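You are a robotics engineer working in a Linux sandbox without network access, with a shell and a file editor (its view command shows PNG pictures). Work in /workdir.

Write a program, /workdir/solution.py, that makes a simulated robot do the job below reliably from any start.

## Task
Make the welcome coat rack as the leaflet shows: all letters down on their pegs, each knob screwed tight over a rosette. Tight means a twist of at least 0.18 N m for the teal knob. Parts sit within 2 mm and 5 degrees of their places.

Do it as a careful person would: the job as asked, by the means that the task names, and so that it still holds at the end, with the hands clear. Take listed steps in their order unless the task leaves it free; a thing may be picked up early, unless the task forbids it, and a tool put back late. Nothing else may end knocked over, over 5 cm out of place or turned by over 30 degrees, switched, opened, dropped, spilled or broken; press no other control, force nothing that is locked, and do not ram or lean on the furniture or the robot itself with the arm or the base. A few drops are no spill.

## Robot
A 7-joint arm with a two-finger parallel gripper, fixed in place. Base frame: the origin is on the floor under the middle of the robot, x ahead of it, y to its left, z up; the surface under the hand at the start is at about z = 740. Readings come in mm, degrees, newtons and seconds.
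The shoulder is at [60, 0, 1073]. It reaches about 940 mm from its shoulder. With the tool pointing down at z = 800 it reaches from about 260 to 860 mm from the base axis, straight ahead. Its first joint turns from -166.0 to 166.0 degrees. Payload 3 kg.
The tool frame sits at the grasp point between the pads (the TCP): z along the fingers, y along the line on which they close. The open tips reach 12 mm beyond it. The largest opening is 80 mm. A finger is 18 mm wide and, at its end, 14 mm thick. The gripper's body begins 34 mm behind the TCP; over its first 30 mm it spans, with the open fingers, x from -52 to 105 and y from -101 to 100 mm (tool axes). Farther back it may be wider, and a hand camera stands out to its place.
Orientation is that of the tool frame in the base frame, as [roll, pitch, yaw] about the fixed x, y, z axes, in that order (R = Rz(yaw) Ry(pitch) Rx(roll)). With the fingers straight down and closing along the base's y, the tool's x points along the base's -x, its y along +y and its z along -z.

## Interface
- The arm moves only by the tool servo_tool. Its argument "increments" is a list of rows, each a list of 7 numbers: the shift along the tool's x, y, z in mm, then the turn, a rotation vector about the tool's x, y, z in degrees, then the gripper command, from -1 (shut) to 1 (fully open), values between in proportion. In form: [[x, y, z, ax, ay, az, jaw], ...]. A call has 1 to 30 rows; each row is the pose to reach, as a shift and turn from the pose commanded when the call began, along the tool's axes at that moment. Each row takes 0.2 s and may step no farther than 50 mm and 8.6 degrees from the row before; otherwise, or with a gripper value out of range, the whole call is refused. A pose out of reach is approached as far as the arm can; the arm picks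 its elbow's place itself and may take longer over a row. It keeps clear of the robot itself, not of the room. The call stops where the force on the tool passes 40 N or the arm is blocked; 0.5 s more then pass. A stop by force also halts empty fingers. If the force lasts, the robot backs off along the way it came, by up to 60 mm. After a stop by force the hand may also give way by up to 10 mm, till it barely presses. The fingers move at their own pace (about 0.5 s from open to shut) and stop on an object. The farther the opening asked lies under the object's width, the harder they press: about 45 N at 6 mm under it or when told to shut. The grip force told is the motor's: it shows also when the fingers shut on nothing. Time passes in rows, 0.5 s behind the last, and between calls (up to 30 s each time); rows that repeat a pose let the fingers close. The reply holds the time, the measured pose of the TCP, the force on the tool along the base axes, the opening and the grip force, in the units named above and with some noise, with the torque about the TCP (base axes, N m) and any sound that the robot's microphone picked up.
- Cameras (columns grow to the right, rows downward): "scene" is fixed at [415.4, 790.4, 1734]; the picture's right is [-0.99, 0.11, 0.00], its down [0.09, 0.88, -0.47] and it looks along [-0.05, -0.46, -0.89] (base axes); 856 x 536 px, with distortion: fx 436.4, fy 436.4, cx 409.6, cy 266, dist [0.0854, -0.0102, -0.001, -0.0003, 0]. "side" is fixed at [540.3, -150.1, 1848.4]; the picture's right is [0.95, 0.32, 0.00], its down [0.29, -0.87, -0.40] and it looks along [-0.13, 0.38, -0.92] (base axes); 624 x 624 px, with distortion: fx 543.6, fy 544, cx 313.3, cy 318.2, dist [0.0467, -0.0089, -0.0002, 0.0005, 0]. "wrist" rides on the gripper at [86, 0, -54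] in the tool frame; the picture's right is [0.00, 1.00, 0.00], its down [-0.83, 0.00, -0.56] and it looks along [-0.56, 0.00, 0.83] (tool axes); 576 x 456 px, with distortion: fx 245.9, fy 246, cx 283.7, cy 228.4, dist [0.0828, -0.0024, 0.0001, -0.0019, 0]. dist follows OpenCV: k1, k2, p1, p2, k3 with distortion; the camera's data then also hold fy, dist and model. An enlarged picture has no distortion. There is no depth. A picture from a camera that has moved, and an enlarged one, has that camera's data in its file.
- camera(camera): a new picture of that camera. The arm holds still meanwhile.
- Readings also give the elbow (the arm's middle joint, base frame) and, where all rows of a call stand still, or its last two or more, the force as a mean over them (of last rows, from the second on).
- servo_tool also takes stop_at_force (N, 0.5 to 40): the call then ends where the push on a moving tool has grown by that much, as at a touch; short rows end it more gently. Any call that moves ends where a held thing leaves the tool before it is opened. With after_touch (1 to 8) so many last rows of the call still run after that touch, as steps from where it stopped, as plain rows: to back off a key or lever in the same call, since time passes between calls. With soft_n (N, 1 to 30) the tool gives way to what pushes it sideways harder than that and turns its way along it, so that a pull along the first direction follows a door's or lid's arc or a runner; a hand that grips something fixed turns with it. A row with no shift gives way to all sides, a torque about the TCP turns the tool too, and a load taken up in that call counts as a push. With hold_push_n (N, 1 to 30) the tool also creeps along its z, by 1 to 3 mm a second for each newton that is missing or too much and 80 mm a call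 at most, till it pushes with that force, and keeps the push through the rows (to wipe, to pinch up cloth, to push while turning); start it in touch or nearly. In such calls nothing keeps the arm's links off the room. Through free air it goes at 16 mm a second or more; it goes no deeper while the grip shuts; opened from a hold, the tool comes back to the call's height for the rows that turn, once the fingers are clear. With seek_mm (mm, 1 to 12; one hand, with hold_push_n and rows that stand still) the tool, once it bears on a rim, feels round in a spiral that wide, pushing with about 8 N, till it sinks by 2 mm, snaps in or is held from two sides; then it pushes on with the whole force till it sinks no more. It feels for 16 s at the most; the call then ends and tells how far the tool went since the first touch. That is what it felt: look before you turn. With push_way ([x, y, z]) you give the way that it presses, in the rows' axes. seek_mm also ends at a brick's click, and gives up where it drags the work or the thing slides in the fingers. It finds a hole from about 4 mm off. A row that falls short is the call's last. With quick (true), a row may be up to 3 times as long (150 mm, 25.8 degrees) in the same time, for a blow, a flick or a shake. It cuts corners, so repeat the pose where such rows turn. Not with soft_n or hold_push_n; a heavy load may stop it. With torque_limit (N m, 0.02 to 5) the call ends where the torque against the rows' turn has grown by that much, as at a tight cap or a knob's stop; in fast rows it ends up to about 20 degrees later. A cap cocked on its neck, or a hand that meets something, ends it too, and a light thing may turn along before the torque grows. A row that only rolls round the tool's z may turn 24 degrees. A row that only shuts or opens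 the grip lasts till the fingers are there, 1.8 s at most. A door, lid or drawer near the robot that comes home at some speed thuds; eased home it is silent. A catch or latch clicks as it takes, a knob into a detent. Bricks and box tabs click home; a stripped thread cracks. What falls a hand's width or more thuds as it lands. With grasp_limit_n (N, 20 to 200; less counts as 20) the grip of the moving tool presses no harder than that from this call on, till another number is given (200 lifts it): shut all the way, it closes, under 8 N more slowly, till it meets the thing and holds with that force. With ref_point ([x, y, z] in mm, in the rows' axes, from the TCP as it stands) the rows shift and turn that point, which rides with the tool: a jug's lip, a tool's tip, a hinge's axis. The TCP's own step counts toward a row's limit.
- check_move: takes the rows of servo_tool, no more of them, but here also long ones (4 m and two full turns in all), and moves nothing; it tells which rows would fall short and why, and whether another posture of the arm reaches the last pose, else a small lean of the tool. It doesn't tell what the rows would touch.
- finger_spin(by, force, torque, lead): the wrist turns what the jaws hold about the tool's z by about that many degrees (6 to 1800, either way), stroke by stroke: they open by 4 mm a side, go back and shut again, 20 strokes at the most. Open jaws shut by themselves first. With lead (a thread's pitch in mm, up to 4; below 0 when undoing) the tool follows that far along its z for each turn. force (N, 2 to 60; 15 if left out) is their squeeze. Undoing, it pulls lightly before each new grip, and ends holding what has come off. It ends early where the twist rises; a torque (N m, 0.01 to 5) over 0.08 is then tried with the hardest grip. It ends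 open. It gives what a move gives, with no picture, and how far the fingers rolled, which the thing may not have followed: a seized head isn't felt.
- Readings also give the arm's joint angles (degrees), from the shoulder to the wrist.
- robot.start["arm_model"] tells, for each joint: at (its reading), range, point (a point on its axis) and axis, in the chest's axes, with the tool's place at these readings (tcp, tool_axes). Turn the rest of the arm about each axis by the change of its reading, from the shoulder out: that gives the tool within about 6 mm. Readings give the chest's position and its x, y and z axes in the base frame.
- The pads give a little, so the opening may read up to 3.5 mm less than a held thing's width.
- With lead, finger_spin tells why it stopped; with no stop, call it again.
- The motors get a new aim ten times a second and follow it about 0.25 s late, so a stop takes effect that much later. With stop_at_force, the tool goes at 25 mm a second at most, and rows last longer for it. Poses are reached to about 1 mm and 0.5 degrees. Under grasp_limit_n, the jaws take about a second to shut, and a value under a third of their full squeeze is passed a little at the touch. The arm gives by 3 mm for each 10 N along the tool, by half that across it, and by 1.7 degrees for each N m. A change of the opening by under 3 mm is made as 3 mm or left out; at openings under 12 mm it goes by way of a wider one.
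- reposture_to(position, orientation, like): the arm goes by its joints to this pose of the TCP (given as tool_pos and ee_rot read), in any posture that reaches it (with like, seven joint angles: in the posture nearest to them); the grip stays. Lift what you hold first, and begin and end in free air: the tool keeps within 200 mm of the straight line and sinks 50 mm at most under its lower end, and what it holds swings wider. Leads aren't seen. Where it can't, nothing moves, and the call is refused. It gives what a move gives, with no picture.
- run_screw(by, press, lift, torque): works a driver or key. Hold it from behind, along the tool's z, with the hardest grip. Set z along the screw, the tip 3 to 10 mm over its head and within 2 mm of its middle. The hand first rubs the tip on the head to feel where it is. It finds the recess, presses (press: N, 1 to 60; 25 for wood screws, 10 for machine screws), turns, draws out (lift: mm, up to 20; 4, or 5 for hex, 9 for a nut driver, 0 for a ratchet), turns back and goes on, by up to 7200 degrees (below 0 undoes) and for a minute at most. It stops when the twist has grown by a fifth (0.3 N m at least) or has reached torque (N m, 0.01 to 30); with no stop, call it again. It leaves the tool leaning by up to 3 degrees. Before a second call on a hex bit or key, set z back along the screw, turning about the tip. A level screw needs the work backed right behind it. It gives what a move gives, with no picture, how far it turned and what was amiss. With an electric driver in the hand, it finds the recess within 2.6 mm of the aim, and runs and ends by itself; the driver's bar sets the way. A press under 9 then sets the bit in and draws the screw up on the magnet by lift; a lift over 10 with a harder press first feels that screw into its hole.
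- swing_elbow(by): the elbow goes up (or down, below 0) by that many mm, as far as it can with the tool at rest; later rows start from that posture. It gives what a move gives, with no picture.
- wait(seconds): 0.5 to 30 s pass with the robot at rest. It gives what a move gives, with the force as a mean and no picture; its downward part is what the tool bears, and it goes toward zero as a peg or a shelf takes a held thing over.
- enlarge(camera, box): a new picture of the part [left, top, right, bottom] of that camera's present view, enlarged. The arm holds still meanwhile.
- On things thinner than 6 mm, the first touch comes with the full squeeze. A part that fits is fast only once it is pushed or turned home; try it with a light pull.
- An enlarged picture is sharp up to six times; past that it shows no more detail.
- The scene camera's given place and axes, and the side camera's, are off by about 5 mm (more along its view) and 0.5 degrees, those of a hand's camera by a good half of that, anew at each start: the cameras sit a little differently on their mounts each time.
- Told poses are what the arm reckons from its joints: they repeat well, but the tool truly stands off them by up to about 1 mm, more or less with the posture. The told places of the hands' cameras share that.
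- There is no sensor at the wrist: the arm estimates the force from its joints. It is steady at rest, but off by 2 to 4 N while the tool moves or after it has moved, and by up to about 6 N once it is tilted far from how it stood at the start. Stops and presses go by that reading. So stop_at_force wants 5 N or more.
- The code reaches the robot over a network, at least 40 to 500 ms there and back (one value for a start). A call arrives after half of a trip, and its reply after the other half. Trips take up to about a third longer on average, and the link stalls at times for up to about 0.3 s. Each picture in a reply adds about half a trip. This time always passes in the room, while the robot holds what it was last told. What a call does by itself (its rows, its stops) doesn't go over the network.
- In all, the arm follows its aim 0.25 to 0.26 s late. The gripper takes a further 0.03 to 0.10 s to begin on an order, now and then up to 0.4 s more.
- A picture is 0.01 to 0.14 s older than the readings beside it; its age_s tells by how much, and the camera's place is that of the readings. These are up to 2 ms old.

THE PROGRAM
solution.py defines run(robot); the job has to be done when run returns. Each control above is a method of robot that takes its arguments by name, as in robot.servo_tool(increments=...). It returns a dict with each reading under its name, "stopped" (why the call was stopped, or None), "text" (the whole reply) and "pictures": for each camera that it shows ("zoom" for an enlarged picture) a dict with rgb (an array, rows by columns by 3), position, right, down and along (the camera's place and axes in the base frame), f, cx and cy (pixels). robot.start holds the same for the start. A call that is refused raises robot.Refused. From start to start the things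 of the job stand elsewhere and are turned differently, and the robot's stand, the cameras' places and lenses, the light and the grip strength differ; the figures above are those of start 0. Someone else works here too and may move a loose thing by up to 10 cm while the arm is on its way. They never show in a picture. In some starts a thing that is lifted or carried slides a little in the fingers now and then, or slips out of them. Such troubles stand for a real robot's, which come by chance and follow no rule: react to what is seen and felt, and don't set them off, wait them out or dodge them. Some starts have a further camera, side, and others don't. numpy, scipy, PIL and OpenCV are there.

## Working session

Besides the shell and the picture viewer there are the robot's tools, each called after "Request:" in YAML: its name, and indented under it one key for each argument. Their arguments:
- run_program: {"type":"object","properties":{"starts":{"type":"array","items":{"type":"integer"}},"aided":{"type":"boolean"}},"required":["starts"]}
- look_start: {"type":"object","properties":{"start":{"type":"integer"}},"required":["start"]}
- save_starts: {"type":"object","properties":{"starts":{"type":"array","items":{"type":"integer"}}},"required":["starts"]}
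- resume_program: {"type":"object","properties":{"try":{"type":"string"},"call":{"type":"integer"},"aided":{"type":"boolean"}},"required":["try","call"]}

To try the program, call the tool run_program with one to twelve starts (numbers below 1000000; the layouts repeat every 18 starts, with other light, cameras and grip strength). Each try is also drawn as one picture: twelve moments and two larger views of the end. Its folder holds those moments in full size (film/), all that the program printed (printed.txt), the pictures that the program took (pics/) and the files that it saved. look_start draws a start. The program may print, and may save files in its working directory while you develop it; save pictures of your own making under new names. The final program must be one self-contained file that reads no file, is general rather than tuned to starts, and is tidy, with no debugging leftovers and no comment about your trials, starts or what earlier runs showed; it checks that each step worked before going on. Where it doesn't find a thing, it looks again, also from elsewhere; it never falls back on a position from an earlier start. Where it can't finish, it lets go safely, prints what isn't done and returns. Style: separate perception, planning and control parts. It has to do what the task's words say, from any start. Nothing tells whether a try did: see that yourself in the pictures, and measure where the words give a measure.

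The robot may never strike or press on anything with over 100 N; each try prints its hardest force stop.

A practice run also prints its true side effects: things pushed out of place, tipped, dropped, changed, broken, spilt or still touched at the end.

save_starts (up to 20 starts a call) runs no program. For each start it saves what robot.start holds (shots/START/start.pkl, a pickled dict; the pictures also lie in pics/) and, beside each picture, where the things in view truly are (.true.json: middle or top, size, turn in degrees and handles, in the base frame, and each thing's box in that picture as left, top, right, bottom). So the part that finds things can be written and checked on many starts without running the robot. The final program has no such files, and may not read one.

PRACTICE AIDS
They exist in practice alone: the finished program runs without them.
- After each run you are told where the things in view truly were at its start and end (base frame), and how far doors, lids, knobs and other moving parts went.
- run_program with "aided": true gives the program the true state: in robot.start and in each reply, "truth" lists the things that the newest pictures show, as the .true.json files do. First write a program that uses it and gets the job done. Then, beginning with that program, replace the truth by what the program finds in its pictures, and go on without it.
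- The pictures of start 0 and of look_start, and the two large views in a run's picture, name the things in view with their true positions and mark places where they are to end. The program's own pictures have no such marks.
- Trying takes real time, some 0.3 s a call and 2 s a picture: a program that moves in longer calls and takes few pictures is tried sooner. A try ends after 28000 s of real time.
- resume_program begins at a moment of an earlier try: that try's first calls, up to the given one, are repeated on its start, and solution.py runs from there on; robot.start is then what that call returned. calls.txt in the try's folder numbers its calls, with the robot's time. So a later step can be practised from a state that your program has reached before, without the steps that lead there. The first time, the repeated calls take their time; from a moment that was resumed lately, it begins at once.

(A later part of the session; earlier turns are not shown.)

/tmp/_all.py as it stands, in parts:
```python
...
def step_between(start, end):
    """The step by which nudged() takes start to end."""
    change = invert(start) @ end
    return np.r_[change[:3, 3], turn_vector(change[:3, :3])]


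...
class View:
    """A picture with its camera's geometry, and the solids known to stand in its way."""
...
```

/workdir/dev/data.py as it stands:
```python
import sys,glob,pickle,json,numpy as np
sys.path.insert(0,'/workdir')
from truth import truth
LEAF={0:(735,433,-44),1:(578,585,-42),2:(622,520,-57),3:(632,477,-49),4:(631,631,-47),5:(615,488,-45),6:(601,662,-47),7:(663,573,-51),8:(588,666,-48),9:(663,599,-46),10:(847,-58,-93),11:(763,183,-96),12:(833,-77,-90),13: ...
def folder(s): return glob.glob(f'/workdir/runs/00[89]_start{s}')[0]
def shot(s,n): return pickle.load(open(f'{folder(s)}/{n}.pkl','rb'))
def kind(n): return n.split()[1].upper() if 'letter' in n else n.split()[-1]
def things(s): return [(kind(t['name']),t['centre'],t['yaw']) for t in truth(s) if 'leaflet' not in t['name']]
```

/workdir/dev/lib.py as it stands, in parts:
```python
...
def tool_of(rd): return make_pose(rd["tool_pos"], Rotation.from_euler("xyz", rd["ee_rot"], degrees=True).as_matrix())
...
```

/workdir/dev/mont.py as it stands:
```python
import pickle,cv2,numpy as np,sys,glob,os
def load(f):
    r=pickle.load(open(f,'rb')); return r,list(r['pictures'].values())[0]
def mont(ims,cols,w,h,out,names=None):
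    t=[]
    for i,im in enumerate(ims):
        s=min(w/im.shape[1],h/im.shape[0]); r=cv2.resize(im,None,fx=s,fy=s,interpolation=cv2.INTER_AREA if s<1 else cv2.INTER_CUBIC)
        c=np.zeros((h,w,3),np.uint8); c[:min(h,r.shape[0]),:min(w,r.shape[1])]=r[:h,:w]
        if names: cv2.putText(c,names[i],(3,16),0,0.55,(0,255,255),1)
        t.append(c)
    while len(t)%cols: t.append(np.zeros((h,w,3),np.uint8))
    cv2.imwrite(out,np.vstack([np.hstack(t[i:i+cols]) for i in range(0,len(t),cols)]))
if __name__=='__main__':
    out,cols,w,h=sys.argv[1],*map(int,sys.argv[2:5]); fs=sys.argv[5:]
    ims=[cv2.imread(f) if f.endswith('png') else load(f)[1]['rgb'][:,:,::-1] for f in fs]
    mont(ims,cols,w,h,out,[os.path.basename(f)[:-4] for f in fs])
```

View /tmp/m.png

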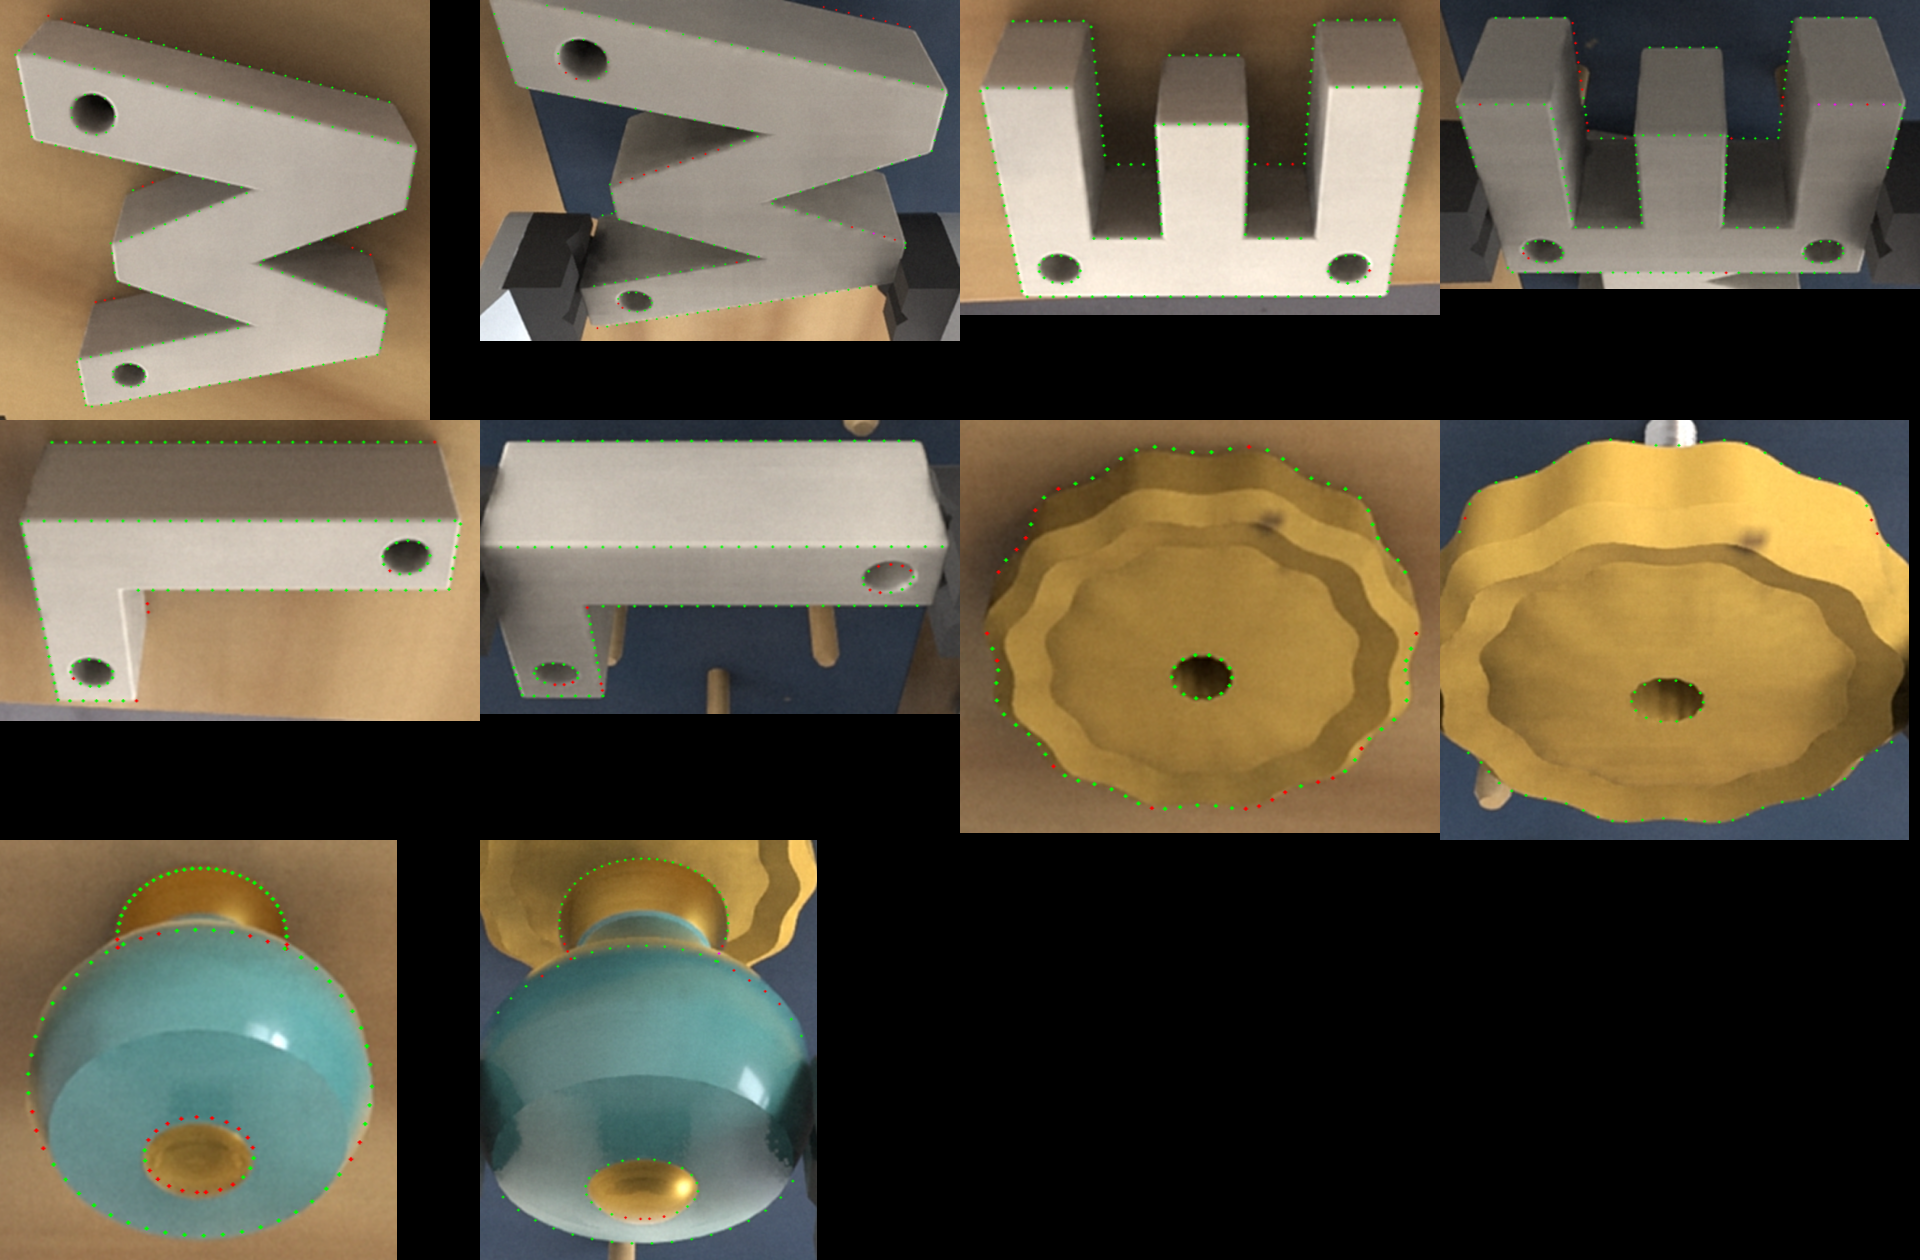

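```bash
cd /workdir/dev && python3 - <<'EOF'
from lib import *
ims=[]
for n in 'EL':
    a=pickle.load(open(f'/workdir/runs/005_start11/{n}_grip.pkl','rb'))['pictures']['zoom']; b=pickle.load(open(f'/workdir/runs/005_start11/{n}_hovz.pkl','rb'))['pictures']['zoom']
    for p,m in ((a,'grip'),(b,'hovz')):
        T=tool_of(pickle.load(open(f'/workdir/runs/005_start11/{n}_{m}.pk','rb'))); print(n,m,step_between(T,View(p).pose),p['f'],p['cx'],p['cy'],p.get('age_s'))
    e=lambda p:np.clip(cv2.magnitude(*[cv2.Sobel(cv2.GaussianBlur(np.log(p['rgb'][...,2].astype(np.float32)+8),(0,0),1),cv2.CV_32F,*d) for d in((1,0),(0,1))])*700,0,255)
    ims.append(np.uint8(np.dstack([e(a)*0,e(a),e(b)])))
mont(ims,2,760,600,'/tmp/m.png')
EOF
```

```text
E grip [ 85.4    0.8  -54.1  -26.75 -26.88  87.13] 462.8 279.5 56.9 0.04
E hovz [ 87.01   0.82 -54.1  -26.79 -26.83  87.08] 462.8 279.5 56.9 0.053
L grip [ 86.76   0.41 -53.8  -26.85 -26.84  87.11] 462.8 279.5 56.9 0.039
L hovz [ 85.34  -0.86 -53.8  -26.66 -26.77  87.08] 462.8 279.5 56.9 0.04
```

View /tmp/m.png

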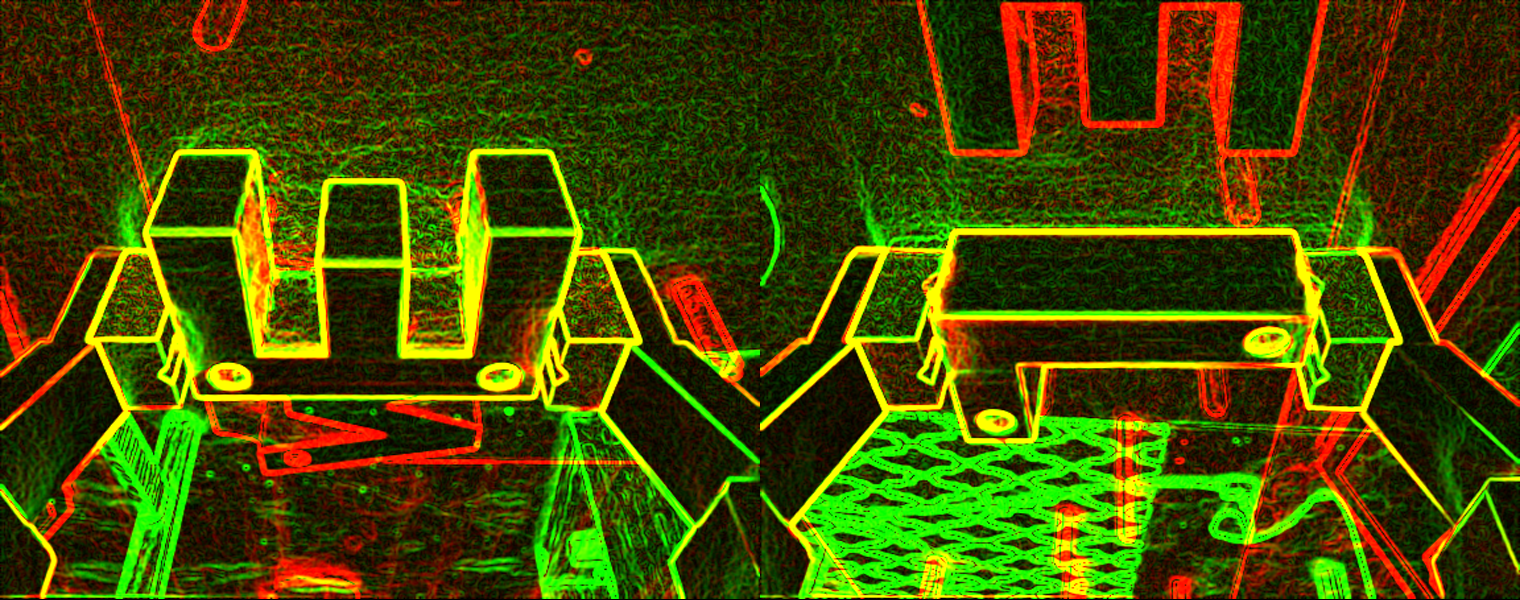

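```bash
cd /workdir; wc -l src/*.py dev/*.py dev/exp/*.py; cat src/a_geometry.py src/b_shapes.py
```

```text
  149 src/a_geometry.py
  210 src/b_shapes.py
  305 src/c_perception.py
   60 dev/ba_plank.py
   62 dev/base.py
    8 dev/data.py
   49 dev/geo.py
   28 dev/lib.py
   16 dev/mont.py
   24 dev/t_hand.py
   19 dev/t_plank.py
   31 dev/t_plank2.py
   20 dev/t_survey.py
   48 dev/exp/ctl.py
   26 dev/exp/knob.py
   15 dev/exp/knob2.py
   28 dev/exp/survey.py
 1098 total
"""Assembles the WELCOME coat rack: letters on their pegs, then rosettes, then knobs.

The file has five parts: geometry, shapes, perception, planning and control, and ends with the job
itself. Lengths are in mm, angles in degrees, and poses are 4 x 4 matrices in the base frame.
"""
import itertools
import math
from dataclasses import dataclass, field

import cv2
import numpy as np
from scipy.ndimage import gaussian_filter1d, map_coordinates
from scipy.optimize import least_squares
from scipy.spatial import ConvexHull
from scipy.spatial.transform import Rotation


# ======================================================================================
# Geometry
# ======================================================================================

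UP = np.array([0.0, 0.0, 1.0])


def turn(rotvec):
    return Rotation.from_rotvec(np.asarray(rotvec, float), degrees=True).as_matrix()


def turn_vector(rotation):
    return Rotation.from_matrix(rotation).as_rotvec(degrees=True)


def make_pose(position, rotation=None):
    pose = np.eye(4)
    pose[:3, 3] = position
    if rotation is not None:
        pose[:3, :3] = rotation
    return pose


def level_pose(x, y, z, yaw=0.0):
    return make_pose([x, y, z], turn([0, 0, yaw]))


def shifted(pose, shift):
    """The pose moved along the base axes."""
    return make_pose(pose[:3, 3] + shift, pose[:3, :3])


def nudged(pose, step):
    """The pose shifted along (step[:3]) and turned about (step[3:]) its own axes."""
    return pose @ make_pose(step[:3], turn(step[3:]))


def step_between(start, end):
    """The step by which nudged() takes start to end."""
    change = invert(start) @ end
    return np.r_[change[:3, 3], turn_vector(change[:3, :3])]


def invert(pose):
    return make_pose(-pose[:3, :3].T @ pose[:3, 3], pose[:3, :3].T)


def apply(pose, points):
    return np.asarray(points, float) @ pose[:3, :3].T + pose[:3, 3]


def unit(vectors):
    return vectors / np.maximum(np.linalg.norm(vectors, axis=-1, keepdims=True), 1e-9)


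def heading(vector):
    return math.degrees(math.atan2(vector[1], vector[0]))


def angle_between(a, b):
    return math.degrees(math.acos(np.clip(unit(a) @ unit(b), -1, 1)))


def level_distance(a, b):
    return float(np.linalg.norm(a[:2, 3] - b[:2, 3]))


def at_height(points, z):
    return np.c_[points, np.full(len(points), float(z))]


def arc(rx, ry, start=0.0, end=360.0, count=48, centre=(0.0, 0.0)):
    angles = np.radians(np.linspace(start, end, count, endpoint=abs(end - start) < 360))
    return np.c_[rx * np.cos(angles), ry * np.sin(angles)] + centre


def box_corners(xs, ys, zs):
    return np.array(list(itertools.product(xs, ys, zs)), float)


def along_loop(corners, spacing):
    """Evenly spaced places on a closed polygon, each as (side number, share of that side)."""
    lengths = np.linalg.norm(np.roll(corners, -1, axis=0) - corners, axis=1)
    ends = np.r_[0, np.cumsum(lengths)]
    places = np.arange(spacing / 2, ends[-1], spacing)
    side = np.searchsorted(ends, places, side="right") - 1
    return side, ((places - ends[side]) / lengths[side])[:, None]


def loop_points(corners, spacing):
    """Evenly spaced points of a closed polygon, with its direction at each."""
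    side, share = along_loop(corners, spacing)
    steps = (np.roll(corners, -1, axis=0) - corners)[side]
    return corners[side] + share * steps, unit(steps)


def revolved(profile, count, centre=(0.0, 0.0)):
    """Points of the surface that a list of (radius, height) sweeps about an upright axis."""
    return np.vstack([at_height(arc(r, r, count=count, centre=centre), z) for r, z in profile])


class Solid:
    """A convex body, held as the planes that bound it."""

    def __init__(self, planes):
        self.planes = np.asarray(planes, float)

    @classmethod
    def around(cls, points):
        return cls(np.unique(ConvexHull(points).equations.round(4), axis=0))

    def at(self, pose):
        return Solid(self.planes @ invert(pose))

    def grown(self, margin):
        return Solid(self.planes - [0, 0, 0, margin])

    def heights(self, points):
        return points @ self.planes[:, :3].T + self.planes[:, 3]

    def distance(self, points):
        """A lower bound of each point's distance from the body; negative inside it."""
        return self.heights(points).max(axis=-1)

    def hides(self, points, eye):
        """For each point, whether the body lies between it and the eye."""
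        near, far = self.heights(points), self.heights(eye)
        with np.errstate(divide="ignore", invalid="ignore"):
            crossing = near / (near - far)
        enter = np.where(near > 0, np.where(far > 0, np.inf, crossing), 0).max(axis=1)
        leave = np.where((near <= 0) & (far > 0), crossing, 1).min(axis=1)
        return enter < leave


# ======================================================================================
# Shapes: what the kit, the leaflet and the hand look like
# ======================================================================================

class Slab:
    """Flat-topped material inside closed outlines, which have the material on their left."""

    def __init__(self, outlines, top, rounding, bottom=0.0, spacing=2.0, slack=0.25, crease=False):
        samples = [loop_points(outline, spacing) for outline in outlines]
        self.points, self.along = (np.vstack(column) for column in zip(*samples))
        self.out = self.along[:, ::-1] * [1, -1]
        self.top, self.bottom, self.rounding = top, bottom, rounding
        self.slack, self.crease = slack, crease
        self.origin = self.points.min(axis=0) - 3
        self.cells = np.zeros(self.cell(self.points.max(axis=0) + 3)[::-1], np.uint8)
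        cv2.fillPoly(self.cells, [self.cell(outline) for outline in outlines], 1)

    def cell(self, points):
        return np.round(2 * (points - self.origin)).astype(np.int32)

    def covers(self, points):
        cells = np.clip(self.cell(points), 0, np.array(self.cells.shape[::-1]) - 1)
        return self.cells[cells[..., 1], cells[..., 0]] > 0

    def edges(self, eye):
        """Points and directions of the edges that an eye at this place sees."""
        sight = eye - at_height(self.points, self.top)
        lean = np.arctan2(-(sight[:, :2] * self.out).sum(axis=1), sight[:, 2])
        facing = lean < 0
        rim = np.where(facing, math.pi / 4, lean)
        upper = np.c_[self.points + self.out * self.rounding * (np.cos(rim)[:, None] - 1),
                      self.top + self.rounding * (np.sin(rim) - 1)]
        lower = at_height(self.points, self.bottom)
        rise = (eye - lower)[:, :2] * (self.top - self.bottom) / (eye[2] - self.bottom)
        shaded = self.covers(self.points + self.out + rise * np.linspace(0, 1.1, 6)[:, None, None])
        see_upper = ~facing | (self.crease & (lean < -0.3))
        see_lower = facing & ~shaded.any(axis=0)
        along = at_height(self.along, 0)
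        return (np.vstack([upper[see_upper], lower[see_lower]]),
                np.vstack([along[see_upper], along[see_lower]]))


class Turned:
    """A convex solid of revolution, seen by its silhouette."""

    def __init__(self, profile, centre=(0.0, 0.0), spacing=2.0, slack=0.25):
        self.points = revolved(profile, 40, centre)
        self.spacing, self.slack = spacing, slack

    def edges(self, eye):
        sight = self.points - eye
        middle = sight.mean(axis=0)
        axes = np.linalg.svd(middle[None])[2]
        flat = sight @ axes[1:].T * (middle @ middle / (sight @ middle))[:, None]
        hull = cv2.convexHull(flat.astype(np.float32), returnPoints=False).ravel()
        side, share = along_loop(flat[hull], self.spacing)
        first, second = self.points[hull[side]], self.points[np.roll(hull, -1)[side]]
        return first + share * (second - first), unit(second - first)


class Line:
    """A closed line that shows from everywhere above, such as the rim of a hole."""

    def __init__(self, corners, spacing=1.5, slack=0.25):
        self.points, self.along = loop_points(corners, spacing)
        self.slack = slack

    def edges(self, _eye):
        return self.points, self.along


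@dataclass
class Shape:
    """A thing's edges and its convex hull, in its own frame."""
    pieces: list
    corners: np.ndarray
    screens: list = field(default_factory=list)

    def __post_init__(self):
        self.solid = Solid.around(self.corners)

    def edges(self, eye):
        found = [piece.edges(eye) for piece in self.pieces]
        points, along = (np.vstack(column) for column in zip(*found))
        slack = np.concatenate([np.full(len(f[0]), p.slack) for f, p in zip(found, self.pieces)])
        seen = np.ones(len(points), bool)
        for screen in self.screens:
            seen &= ~screen.hides(points, eye)
        return points[seen], along[seen], slack[seen]


def mirrored(right_half):
    """A whole outline from its right half, which starts and ends on the axis of symmetry."""
    half = np.array(right_half, float)
    return np.vstack([half, half[-2:0:-1] * [-1, 1]])


def ring(radius, height, centre=(0.0, 0.0)):
    return Line(at_height(arc(radius, radius, centre=centre), height))


LETTER_THICKNESS = 16.0
LETTER_OUTLINES = {
    "W": [mirrored([(0, -5.3), (10.0, -28), (21.2, -28), (35.8, 28), (22.1, 28), (13.8, -3.7),
                    (3.9, 18.7), (0, 18.7)])],
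    "E": [np.array([(-20.6, -28), (19.5, -28), (19.5, -15.9), (-7.45, -15.9), (-7.45, -6.05),
                    (13.6, -6.05), (13.6, 6.05), (-7.45, 6.05), (-7.45, 15.9), (19.5, 15.9),
                    (19.5, 28), (-20.6, 28)])],
    "L": [np.array([(-18.8, -28), (18.25, -28), (18.25, -15.8), (-5.65, -15.8), (-5.65, 28),
                    (-18.8, 28)])],
    "C": [np.vstack([arc(25.95, 28.0, 30.8, 329.2), arc(12.95, 14.9, 331, 29)])],
    "O": [arc(27.1, 28.05), arc(13.85, 14.85)[::-1]],
    "M": [mirrored([(0, -17.5), (3.2, -17.5), (16.8, 5.0), (16.8, -28), (30.05, -28), (30.05, 28),
                    (15.1, 28), (0, 2.85)])],
}
LETTER_HOLES = {
    "W": [(-26.27, 18.5), (26.27, 18.5)],
    "E": [(-14, -21.5), (-14, 21.5)],
    "L": [(-12.25, 21.5), (11.25, -22)],
    "C": [(0, -21.5), (0, 21.5)],
    "O": [(-20.5, 0), (20.5, 0)],
    "M": [(-23.5, -21.5), (23.5, -21.5)],
}


def letter_shape(kind):
    outlines = LETTER_OUTLINES[kind]
    holes = [ring(3.08, LETTER_THICKNESS, centre) for centre in LETTER_HOLES[kind]]
    hull = cv2.approxPolyDP(cv2.convexHull(outlines[0].astype(np.float32)), 0.5, True)[:, 0]
    return Shape([Slab(outlines, LETTER_THICKNESS, 0.8, crease=True), *holes],
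                 np.vstack([at_height(hull, 0), at_height(hull, LETTER_THICKNESS)]))


def rosette_shape():
    circle = arc(1, 1, count=144)
    outline = circle * (23.3 + 0.7 * np.cos(12 * np.arctan2(circle[:, 1:], circle[:, :1])))
    return Shape([Slab([outline], 10.0, 2.6), ring(3.3, 10.0)], revolved([(24, 0), (24, 10)], 12))


KNOB_FOOT = [(10.5, 0), (10.5, 1), (8.6, 6)]
KNOB_NECK = [(8.6, 2), (8, 9), (9, 14)]
KNOB_BULB = [(9, 13), (14, 17), (17, 21), (18, 24), (18, 27), (17, 30.5), (15.3, 33), (5.4, 35.5)]


def knob_shape():
    screens = [Solid.around(revolved(p, 12)).grown(-0.2) for p in (KNOB_NECK, KNOB_BULB)]
    return Shape([Turned(KNOB_FOOT, spacing=1.0), Turned(KNOB_BULB, slack=0.5), ring(5.4, 35.5)],
                 revolved([(10.5, 0), (18.3, 21), (18.3, 29), (13, 36)], 12), screens)


SHAPES = {kind: letter_shape(kind) for kind in LETTER_OUTLINES}
SHAPES.update(rosette=rosette_shape(), knob=knob_shape())


@dataclass
class Seat:
    """A place in the plank's frame (origin on its top face) and the kind of part that goes there."""
    kind: str
    place: tuple
    part: object = None


def leaflet_steps():
    """The seats, grouped and ordered as the steps of the leaflet."""
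    word = [Seat(kind, (x, 35.0, 0.0)) for kind, x in
            zip("WELCOME", (-168.5, -103.0, -54.75, -0.5, 56.5, 123.5, 184.0))]
    studs = [(x, -41.0) for x in (-145.0, 0.0, 145.0)]
    return [word[:3], word[3:],
            [Seat("rosette", (*stud, 0.0)) for stud in studs],
            [Seat("knob", (*stud, 10.0)) for stud in studs]]


PLANK_HALF = np.array([235.0, 82.5])
PLANK_THICKNESS = 22.0
PEG = [(2.55, 0), (2.55, 13.75), (1.6, 15.3)]
STUD = [(3.1, 0), (3.1, 18.7), (2.1, 20.5)]
PINS = [(PEG, np.add(seat.place[:2], hole)) for step in leaflet_steps()[:2] for seat in step
        for hole in LETTER_HOLES[seat.kind]]
PINS += [(STUD, np.array(seat.place[:2])) for seat in leaflet_steps()[2]]


def plank_shape():
    notches = [arc(18, 18, start, start - 90, 6, PLANK_HALF * corner) for start, corner in
               ((270, (1, 1)), (360, (-1, 1)), (90, (-1, -1)), (180, (1, -1)))]
    body = Slab([np.vstack(notches) - [0, 0.3]], 0.0, 3.2, bottom=-PLANK_THICKNESS, spacing=6.0, slack=0.6)
    return Shape([body, *(Turned(profile, centre) for profile, centre in PINS)],
                 box_corners(*(PLANK_HALF[:, None] * [-1, 1]), (-PLANK_THICKNESS, 0)))


PLANK = plank_shape()
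PIN_SOLIDS = [Solid.around(revolved(profile, 4, centre)) for profile, centre in PINS]

LEAFLET_HALF_WIDTH = 210.0
LEAFLET = Solid.around([(x, y, z) for x in (-LEAFLET_HALF_WIDTH, LEAFLET_HALF_WIDTH)
                        for y, z in ((0, 0), (193, 0), (135, 265), (150, 265))])


def finger_blocks(opening):
    """Corner points of the pads and shanks of both fingers, in the tool frame."""
    half = opening / 2
    pad = box_corners((-9, 9), (half, half + 14), (-6, 12.5))
    shank = np.vstack([box_corners((-9, 9), (half, half + 14), (-4,)),
                       box_corners((-11, 11), (half, half + 26), (-22, -36))])
    return [block * [1, side, 1] for side in (-1, 1) for block in (pad, shank)]


HAND_BODY = np.vstack([box_corners((-20, 20), (-93, 93), (-34,)),
                       box_corners((-20, 20), (-101, 101), (-48, -110))])
```

```bash
cd /workdir; cat src/c_perception.py
```

```text
# ======================================================================================
# Perception: from pictures to poses
# ======================================================================================

TABLE_HEIGHT = 740.0
WOOD_TONE = np.array([4.79, 4.56, 4.23])


class View:
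    """A picture with its camera's geometry, and the solids known to stand in its way."""

    def __init__(self, picture, screens=()):
        axes = np.column_stack([picture["right"], picture["down"], picture["along"]])
        self.pose = make_pose(picture["position"], Rotation.from_matrix(axes).as_matrix())
        self.focal = np.array([picture["f"], picture.get("fy", picture["f"])])
        self.centre = np.array([picture["cx"], picture["cy"]])
        self.lens = picture.get("dist", np.zeros(5))
        self.size = np.array(picture["rgb"].shape[1::-1])
        self.screens = list(screens)
        self.light = picture["rgb"].astype(np.float32) + 8
        tone = np.log(self.light[::2, ::2])
        wood = tone[(np.abs(np.diff(tone - WOOD_TONE)) < 0.14).all(axis=2)]
        self.wood = np.median(wood, axis=0) if len(wood) > 800 else WOOD_TONE

    @property
    def eye(self):
        return self.pose[:3, 3]

    def project(self, points):
        local = (points - self.eye) @ self.pose[:3, :3]
        x, y = np.clip(local[:, :2] / np.maximum(local[:, 2:], 1e-3), -2.5, 2.5).T
        k1, k2, p1, p2, k3 = self.lens
        r2 = x * x + y * y
        gain = 1 + r2 * (k1 + r2 * (k2 + r2 * k3))
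        bent = np.c_[x * gain + 2 * p1 * x * y + p2 * (r2 + 2 * x * x),
                     y * gain + 2 * p2 * x * y + p1 * (r2 + 2 * y * y)]
        return bent * self.focal + self.centre

    def shows(self, points, screens=()):
        """For each point, whether it is in the picture and behind nothing that is known."""
        pixels = self.project(points)
        seen = ((pixels > 4) & (pixels < self.size - 5)).all(axis=1)
        for screen in [*self.screens, *screens]:
            seen[seen] = ~screen.hides(points[seen], self.eye)
        return seen

    def colours(self, pixels):
        return np.stack([map_coordinates(self.light[..., channel], [pixels[..., 1], pixels[..., 0]],
                                         order=1, mode="nearest") for channel in range(3)], axis=-1)

    def tones(self, points):
        """The logarithm of each point's colour, relative to that of the table's wood."""
        return np.log(self.colours(self.project(points))) - self.wood

    def contrast(self, pixels, normals, offsets):
        """How sharply the colour changes along each normal, at each of the evenly spaced offsets."""
        colours = self.colours(pixels[:, None] + offsets[None, :, None] * normals[:, None])
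        pitch = offsets[1] - offsets[0]
        slope = gaussian_filter1d(colours, 0.7 / pitch, axis=1, order=1, mode="nearest") / pitch
        slope /= colours.mean(axis=1, keepdims=True)
        grey = slope.mean(axis=2, keepdims=True)
        return np.linalg.norm(0.3 * grey + 1.5 * (slope - grey), axis=2)


# ---- fitting a shape's edges to a picture

EDGE_CONTRAST = 0.02


@dataclass
class Fit:
    pose: np.ndarray
    support: float = 0.0
    edge_count: int = 0
    information: np.ndarray = None


def expected_edges(view, shape, pose, pivot, screens):
    """The shape's visible edges: pixels, normals, expected scatter, and how steps of the pivot
    frame move each along its normal."""
    points, along, slack = shape.edges(apply(invert(pose), view.eye))
    points, along = apply(pose, points), along @ pose[:3, :3].T
    seen = view.shows(points, screens)
    points, along, slack = points[seen], along[seen], slack[seen]
    pixels = view.project(points)
    normals = unit(view.project(points + 0.1 * along) - pixels)[:, ::-1] * [1, -1]
    local = apply(invert(pivot), points)
    motion = np.column_stack([((view.project(apply(nudged(pivot, 0.01 * step), local)) - pixels)
                               * normals).sum(axis=1) * 100 for step in np.eye(6)])
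    scatter = np.hypot(0.5, slack * np.linalg.norm(motion[:, :3], axis=1))
    return pixels, normals, scatter, motion


def best_step(view, pixels, normals, motion, spread):
    """Of many steps scattered by spread, the one that lays the most edges on contrast."""
    steps = np.random.default_rng(0).normal(size=(3000, 6)) * spread
    steps[:1000] *= np.linspace(0, 1, 1000)[:, None]
    shifts = steps @ motion.T
    reach = min(math.ceil(np.abs(shifts).max()) + 2, 80)
    contrast = view.contrast(pixels, normals, np.arange(-reach, reach + 0.1, 0.5))
    merit = gaussian_filter1d(contrast / (contrast + 2 * EDGE_CONTRAST), 1 + 0.2 * shifts.std(), axis=1)
    index = np.clip(np.round(2 * (shifts + reach)).astype(int), 0, 4 * reach)
    return steps[merit[np.arange(len(pixels)), index].sum(axis=1).argmax()]


def nearest_edges(view, pixels, normals, reach):
    """For each expected edge, the offset of the real one beside it; NaN where there is none."""
    offsets = np.arange(-reach.max() - 2, reach.max() + 2, 0.25)
    contrast = view.contrast(pixels, normals, offsets)
    before, here, after = contrast[:, :-2], contrast[:, 1:-1], contrast[:, 2:]
    nearness = np.maximum(1 - (offsets[1:-1] / reach[:, None]) ** 2, 0)
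    merit = np.sqrt(here) * nearness * ((here >= before) & (here > after) & (here > EDGE_CONTRAST))
    best = np.arange(len(pixels)), merit.argmax(axis=1)
    bend = np.minimum((before - 2 * here + after)[best], -1e-9)
    found = offsets[1:-1][best[1]] + 0.125 * (before - after)[best] / bend
    return np.where(merit[best] > 0, found, np.nan)


def fit_shape(view, shape, guess, spread, pivot=None, screens=(), search=True):
    """The pose near the guess at which the shape's edges lie on the picture's.

    spread gives the doubt about the guess, as a step of the pivot frame (the shape's own if none)."""
    pivot = guess if pivot is None else pivot
    hold, spread = invert(pivot) @ guess, np.maximum(spread, 1e-3)
    moved = pivot
    for stage in [1.0, 0.4] * search + [None] * 3:
        pixels, normals, scatter, motion = expected_edges(view, shape, moved @ hold, moved, screens)
        if len(pixels) < 20:
            return Fit(guess)
        if stage:
            moved = nudged(moved, best_step(view, pixels, normals, motion, stage * spread))
            continue
        offsets = nearest_edges(view, pixels, normals, 1.5 + 2.5 * scatter)
        found = np.isfinite(offsets)
        rows, targets = (motion / scatter[:, None])[found], (offsets / scatter)[found]
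        drift, step = step_between(pivot, moved), np.zeros(6)
        for _ in range(6):
            weighted = rows / (1 + (targets - rows @ step) ** 2)[:, None]
            information = weighted.T @ rows
            step = np.linalg.solve(information + np.diag(spread ** -2),
                                   weighted.T @ targets - drift / spread ** 2)
        moved = nudged(moved, step)
    support = (np.abs(targets - rows @ step) < 1).sum() / len(pixels)
    return Fit(moved @ hold, support, len(pixels), information)


def mount_correction(views, fits):
    """How the hand camera truly sits against its told place, and where the plank truly lies, from
    fits of the plank in several uncorrected views."""
    level = fits[0].pose
    level = level_pose(*level[:2, 3], TABLE_HEIGHT + PLANK_THICKNESS, heading(level[:3, 0]))
    doubt = np.array([3, 3, 3, 0.4, 0.4, 0.4, 50, 50, 1.0, 0.05, 0.05, 10])
    roots = [np.linalg.cholesky(np.linalg.inv(np.linalg.inv(fit.information) + np.diag(
        [0.02, 0.02, 0.02, 0.001, 0.001, 0.001]))).T for fit in fits]

    def misfit(values):
        plank = nudged(level, values[6:])
        return np.concatenate([values / doubt] + [
            root @ step_between(fit.pose, view.pose @ invert(nudged(view.pose, values[:6])) @ plank)
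            for view, fit, root in zip(views, fits, roots)])

    values = least_squares(misfit, np.zeros(12), loss="soft_l1", f_scale=2.0).x
    return values[:6], nudged(level, values[6:])


# ---- finding things in a map of the table

class Overhead:
    """Views blended into a map of a level patch, as if seen from straight above."""

    def __init__(self, views, frame, size, grain, screens=()):
        self.frame, self.grain = frame, grain
        self.half = np.ceil(np.divide(size, 2 * grain)).astype(int)
        xs, ys = np.meshgrid(*(np.arange(-n, n + 1) * grain for n in self.half))
        self.points = apply(frame, at_height(np.c_[xs.ravel(), ys.ravel()], 0))
        total, weight = np.zeros((xs.size, 3)), np.zeros(xs.size)
        for view in views:
            seen = view.shows(self.points, screens)
            sight = view.eye - self.points[seen]
            worth = (sight[:, 2] / (sight ** 2).sum(axis=1) * 300) ** 6
            total[seen] += view.tones(self.points[seen]) * worth[:, None]
            weight[seen] += worth
        self.seen = (weight > 0).reshape(xs.shape)
        tone = total / np.maximum(weight, 1e-30)[:, None]
        self.red, self.green, self.blue = np.float32(tone.T.reshape(3, *xs.shape))

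    def stencil(self, draw, size, yaw):
        """The values of draw at the points of a square patch that is turned by yaw."""
        count = math.ceil(size / 2 / self.grain)
        xs, ys = np.meshgrid(*[np.arange(-count, count + 1) * self.grain] * 2)
        return np.float32(draw(np.stack([xs, ys], axis=-1) @ turn([0, 0, yaw])[:2, :2]))

    def matches(self, layer, draw, size, yaws, least, apart, normalised=False):
        """The (score, pose) of places where the layer looks like draw, best first. draw gives +1
        on the thing, -1 around it and 0 elsewhere."""
        best, best_yaw = np.full(layer.shape, -np.inf), np.zeros(layer.shape)
        for yaw in yaws:
            stencil = self.stencil(draw, size, yaw)
            inside, around = np.float32(stencil > 0), np.float32(stencil < 0)
            score = self.mean(layer, inside) - self.mean(layer, around)
            if normalised:
                both, share = inside + around, inside.sum() / (inside + around).sum()
                variance = self.mean(layer ** 2, both) - self.mean(layer, both) ** 2
                score *= np.sqrt(share * (1 - share) / (variance + 0.01))
            best_yaw[score > best] = yaw
            best = np.maximum(best, score)
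        found = []
        while best.max() > least and len(found) < 12:
            row, column = np.unravel_index(best.argmax(), best.shape)
            place = (np.array([column, row]) - self.half) * self.grain
            found.append((best.max(), self.frame @ level_pose(*place, 0, best_yaw[row, column])))
            cv2.circle(best, (int(column), int(row)), int(apart / self.grain), -np.inf, -1)
        return found

    @staticmethod
    def mean(layer, mask):
        return cv2.filter2D(layer, -1, mask / mask.sum(), borderType=cv2.BORDER_CONSTANT)


def framed_box(points, half, border):
    beyond = (np.abs(points) - half).max(axis=-1)
    return 2.0 * (beyond < 0) - (beyond < border)


def find_plank(views, around, size, shoulder):
    """The plank's rough pose in a square about a point, turned with its pegs away from the robot."""
    top = Overhead(views, level_pose(*around[:2], TABLE_HEIGHT + PLANK_THICKNESS), (size, size), 4.0)
    blueness = np.clip(top.blue - top.red - 0.45, -0.4, 0.4) * top.seen
    found = top.matches(blueness, lambda p: framed_box(p, PLANK_HALF, 30), 580, range(0, 180, 2), 0.3, size)
    if not found:
        return None
    pose = found[0][1]
    return pose if pose[:3, 1] @ (pose[:3, 3] - shoulder) > 0 else pose @ level_pose(0, 0, 0, 180)


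@dataclass
class Table:
    """The table top: a frame at its middle, turned about like the plank, and half its sides."""
    frame: np.ndarray
    half: np.ndarray

    def margin(self, points):
        """How far inside the edges each point lies."""
        return (self.half - np.abs(apply(invert(self.frame), points)[..., :2])).min(axis=-1)


def find_table(views, plank):
    frame = shifted(plank @ level_pose(0, 100, 0), -PLANK_THICKNESS * UP)
    top = Overhead(views, frame, (1500, 1100), 3.0)
    wood = top.seen & (np.abs(top.red - top.blue) < 0.22) & (top.red > -0.9)
    wood = cv2.morphologyEx(np.uint8(wood), cv2.MORPH_OPEN, np.ones((7, 7)))
    wood[PLANK.solid.at(plank).grown(40).distance(top.points).reshape(wood.shape) < 0] = 1
    labels = cv2.connectedComponents(wood)[1]
    cells = np.argwhere(labels == labels[top.half[1] - round(100 / top.grain), top.half[0]])
    points = (cells[:, ::-1] - top.half) * top.grain
    boxes = {yaw: np.percentile(points @ turn([0, 0, yaw])[:2, :2], [0.3, 99.7], axis=0)
             for yaw in np.arange(-25, 25.1, 0.5)}
    yaw = min(boxes, key=lambda yaw: np.prod(np.diff(boxes[yaw], axis=0)))
    low, high = boxes[yaw]
    return Table(frame @ level_pose(0, 0, 0, yaw) @ level_pose(*(low + high) / 2, 0), (high - low) / 2 + 3)


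def find_leaflet(views, plank):
    """The pose of the middle of the leaflet's lower edge, which stands behind the plank."""
    frame = shifted(plank @ level_pose(0, 190, 0), -PLANK_THICKNESS * UP)
    top = Overhead(views, frame, (900, 420), 3.0, [PLANK.solid.at(plank)])
    paper = np.clip(top.blue, 0, 0.7) * top.seen

    def lower_margin(points):
        points = points - [0, 9]
        return framed_box(points, (LEAFLET_HALF_WIDTH, 9), 24) * (points[..., 1] < 9)

    found = top.matches(paper, lower_margin, 490, range(-30, 31), 0.3, 900)
    return found[0][1] if found else None


def letter_stencil(kind):
    slab = SHAPES[kind].pieces[0]
    return lambda points: 2.0 * slab.covers(points) - (SHAPES[kind].solid.distance(
        np.dstack([points, np.ones(points.shape[:2])])) < 7)


def disc_stencil(radius):
    return lambda points: (2.0 * (np.linalg.norm(points, axis=-1) < radius)
                           - (np.linalg.norm(points, axis=-1) < radius + 8))


def likely_places(views, kind, frame, size, table, screens):
    """The (score, rough pose) of what looks like a part of this kind lying in a patch of the table."""
    height = {"rosette": 8.0, "knob": 27.0}.get(kind, LETTER_THICKNESS)
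    top = Overhead(views, shifted(frame, height * UP), size, 2.0, screens)
    on_table = top.seen & (table.margin(top.points) > -5).reshape(top.seen.shape)
    warmth, yellowness = top.red - top.green, top.green - top.blue
    if kind == "rosette":
        gold = np.clip(np.minimum(yellowness, warmth + 0.35), 0, 0.3) / 0.3
        found = top.matches(gold * on_table, disc_stencil(24), 66, [0], 0.4, 40)
    elif kind == "knob":
        teal = np.clip(np.minimum(0.57 * yellowness - 0.82 * warmth, -warmth), 0, 0.15) / 0.15
        found = top.matches(teal * on_table, disc_stencil(18), 54, [0], 0.4, 34)
    else:
        pale = np.clip(top.blue, 0, 1.2) * on_table
        found = top.matches(pale, letter_stencil(kind), 106, range(0, 360, 6), 0.6, 40, True)
    return [(score, shifted(pose, -height * UP)) for score, pose in found]
```

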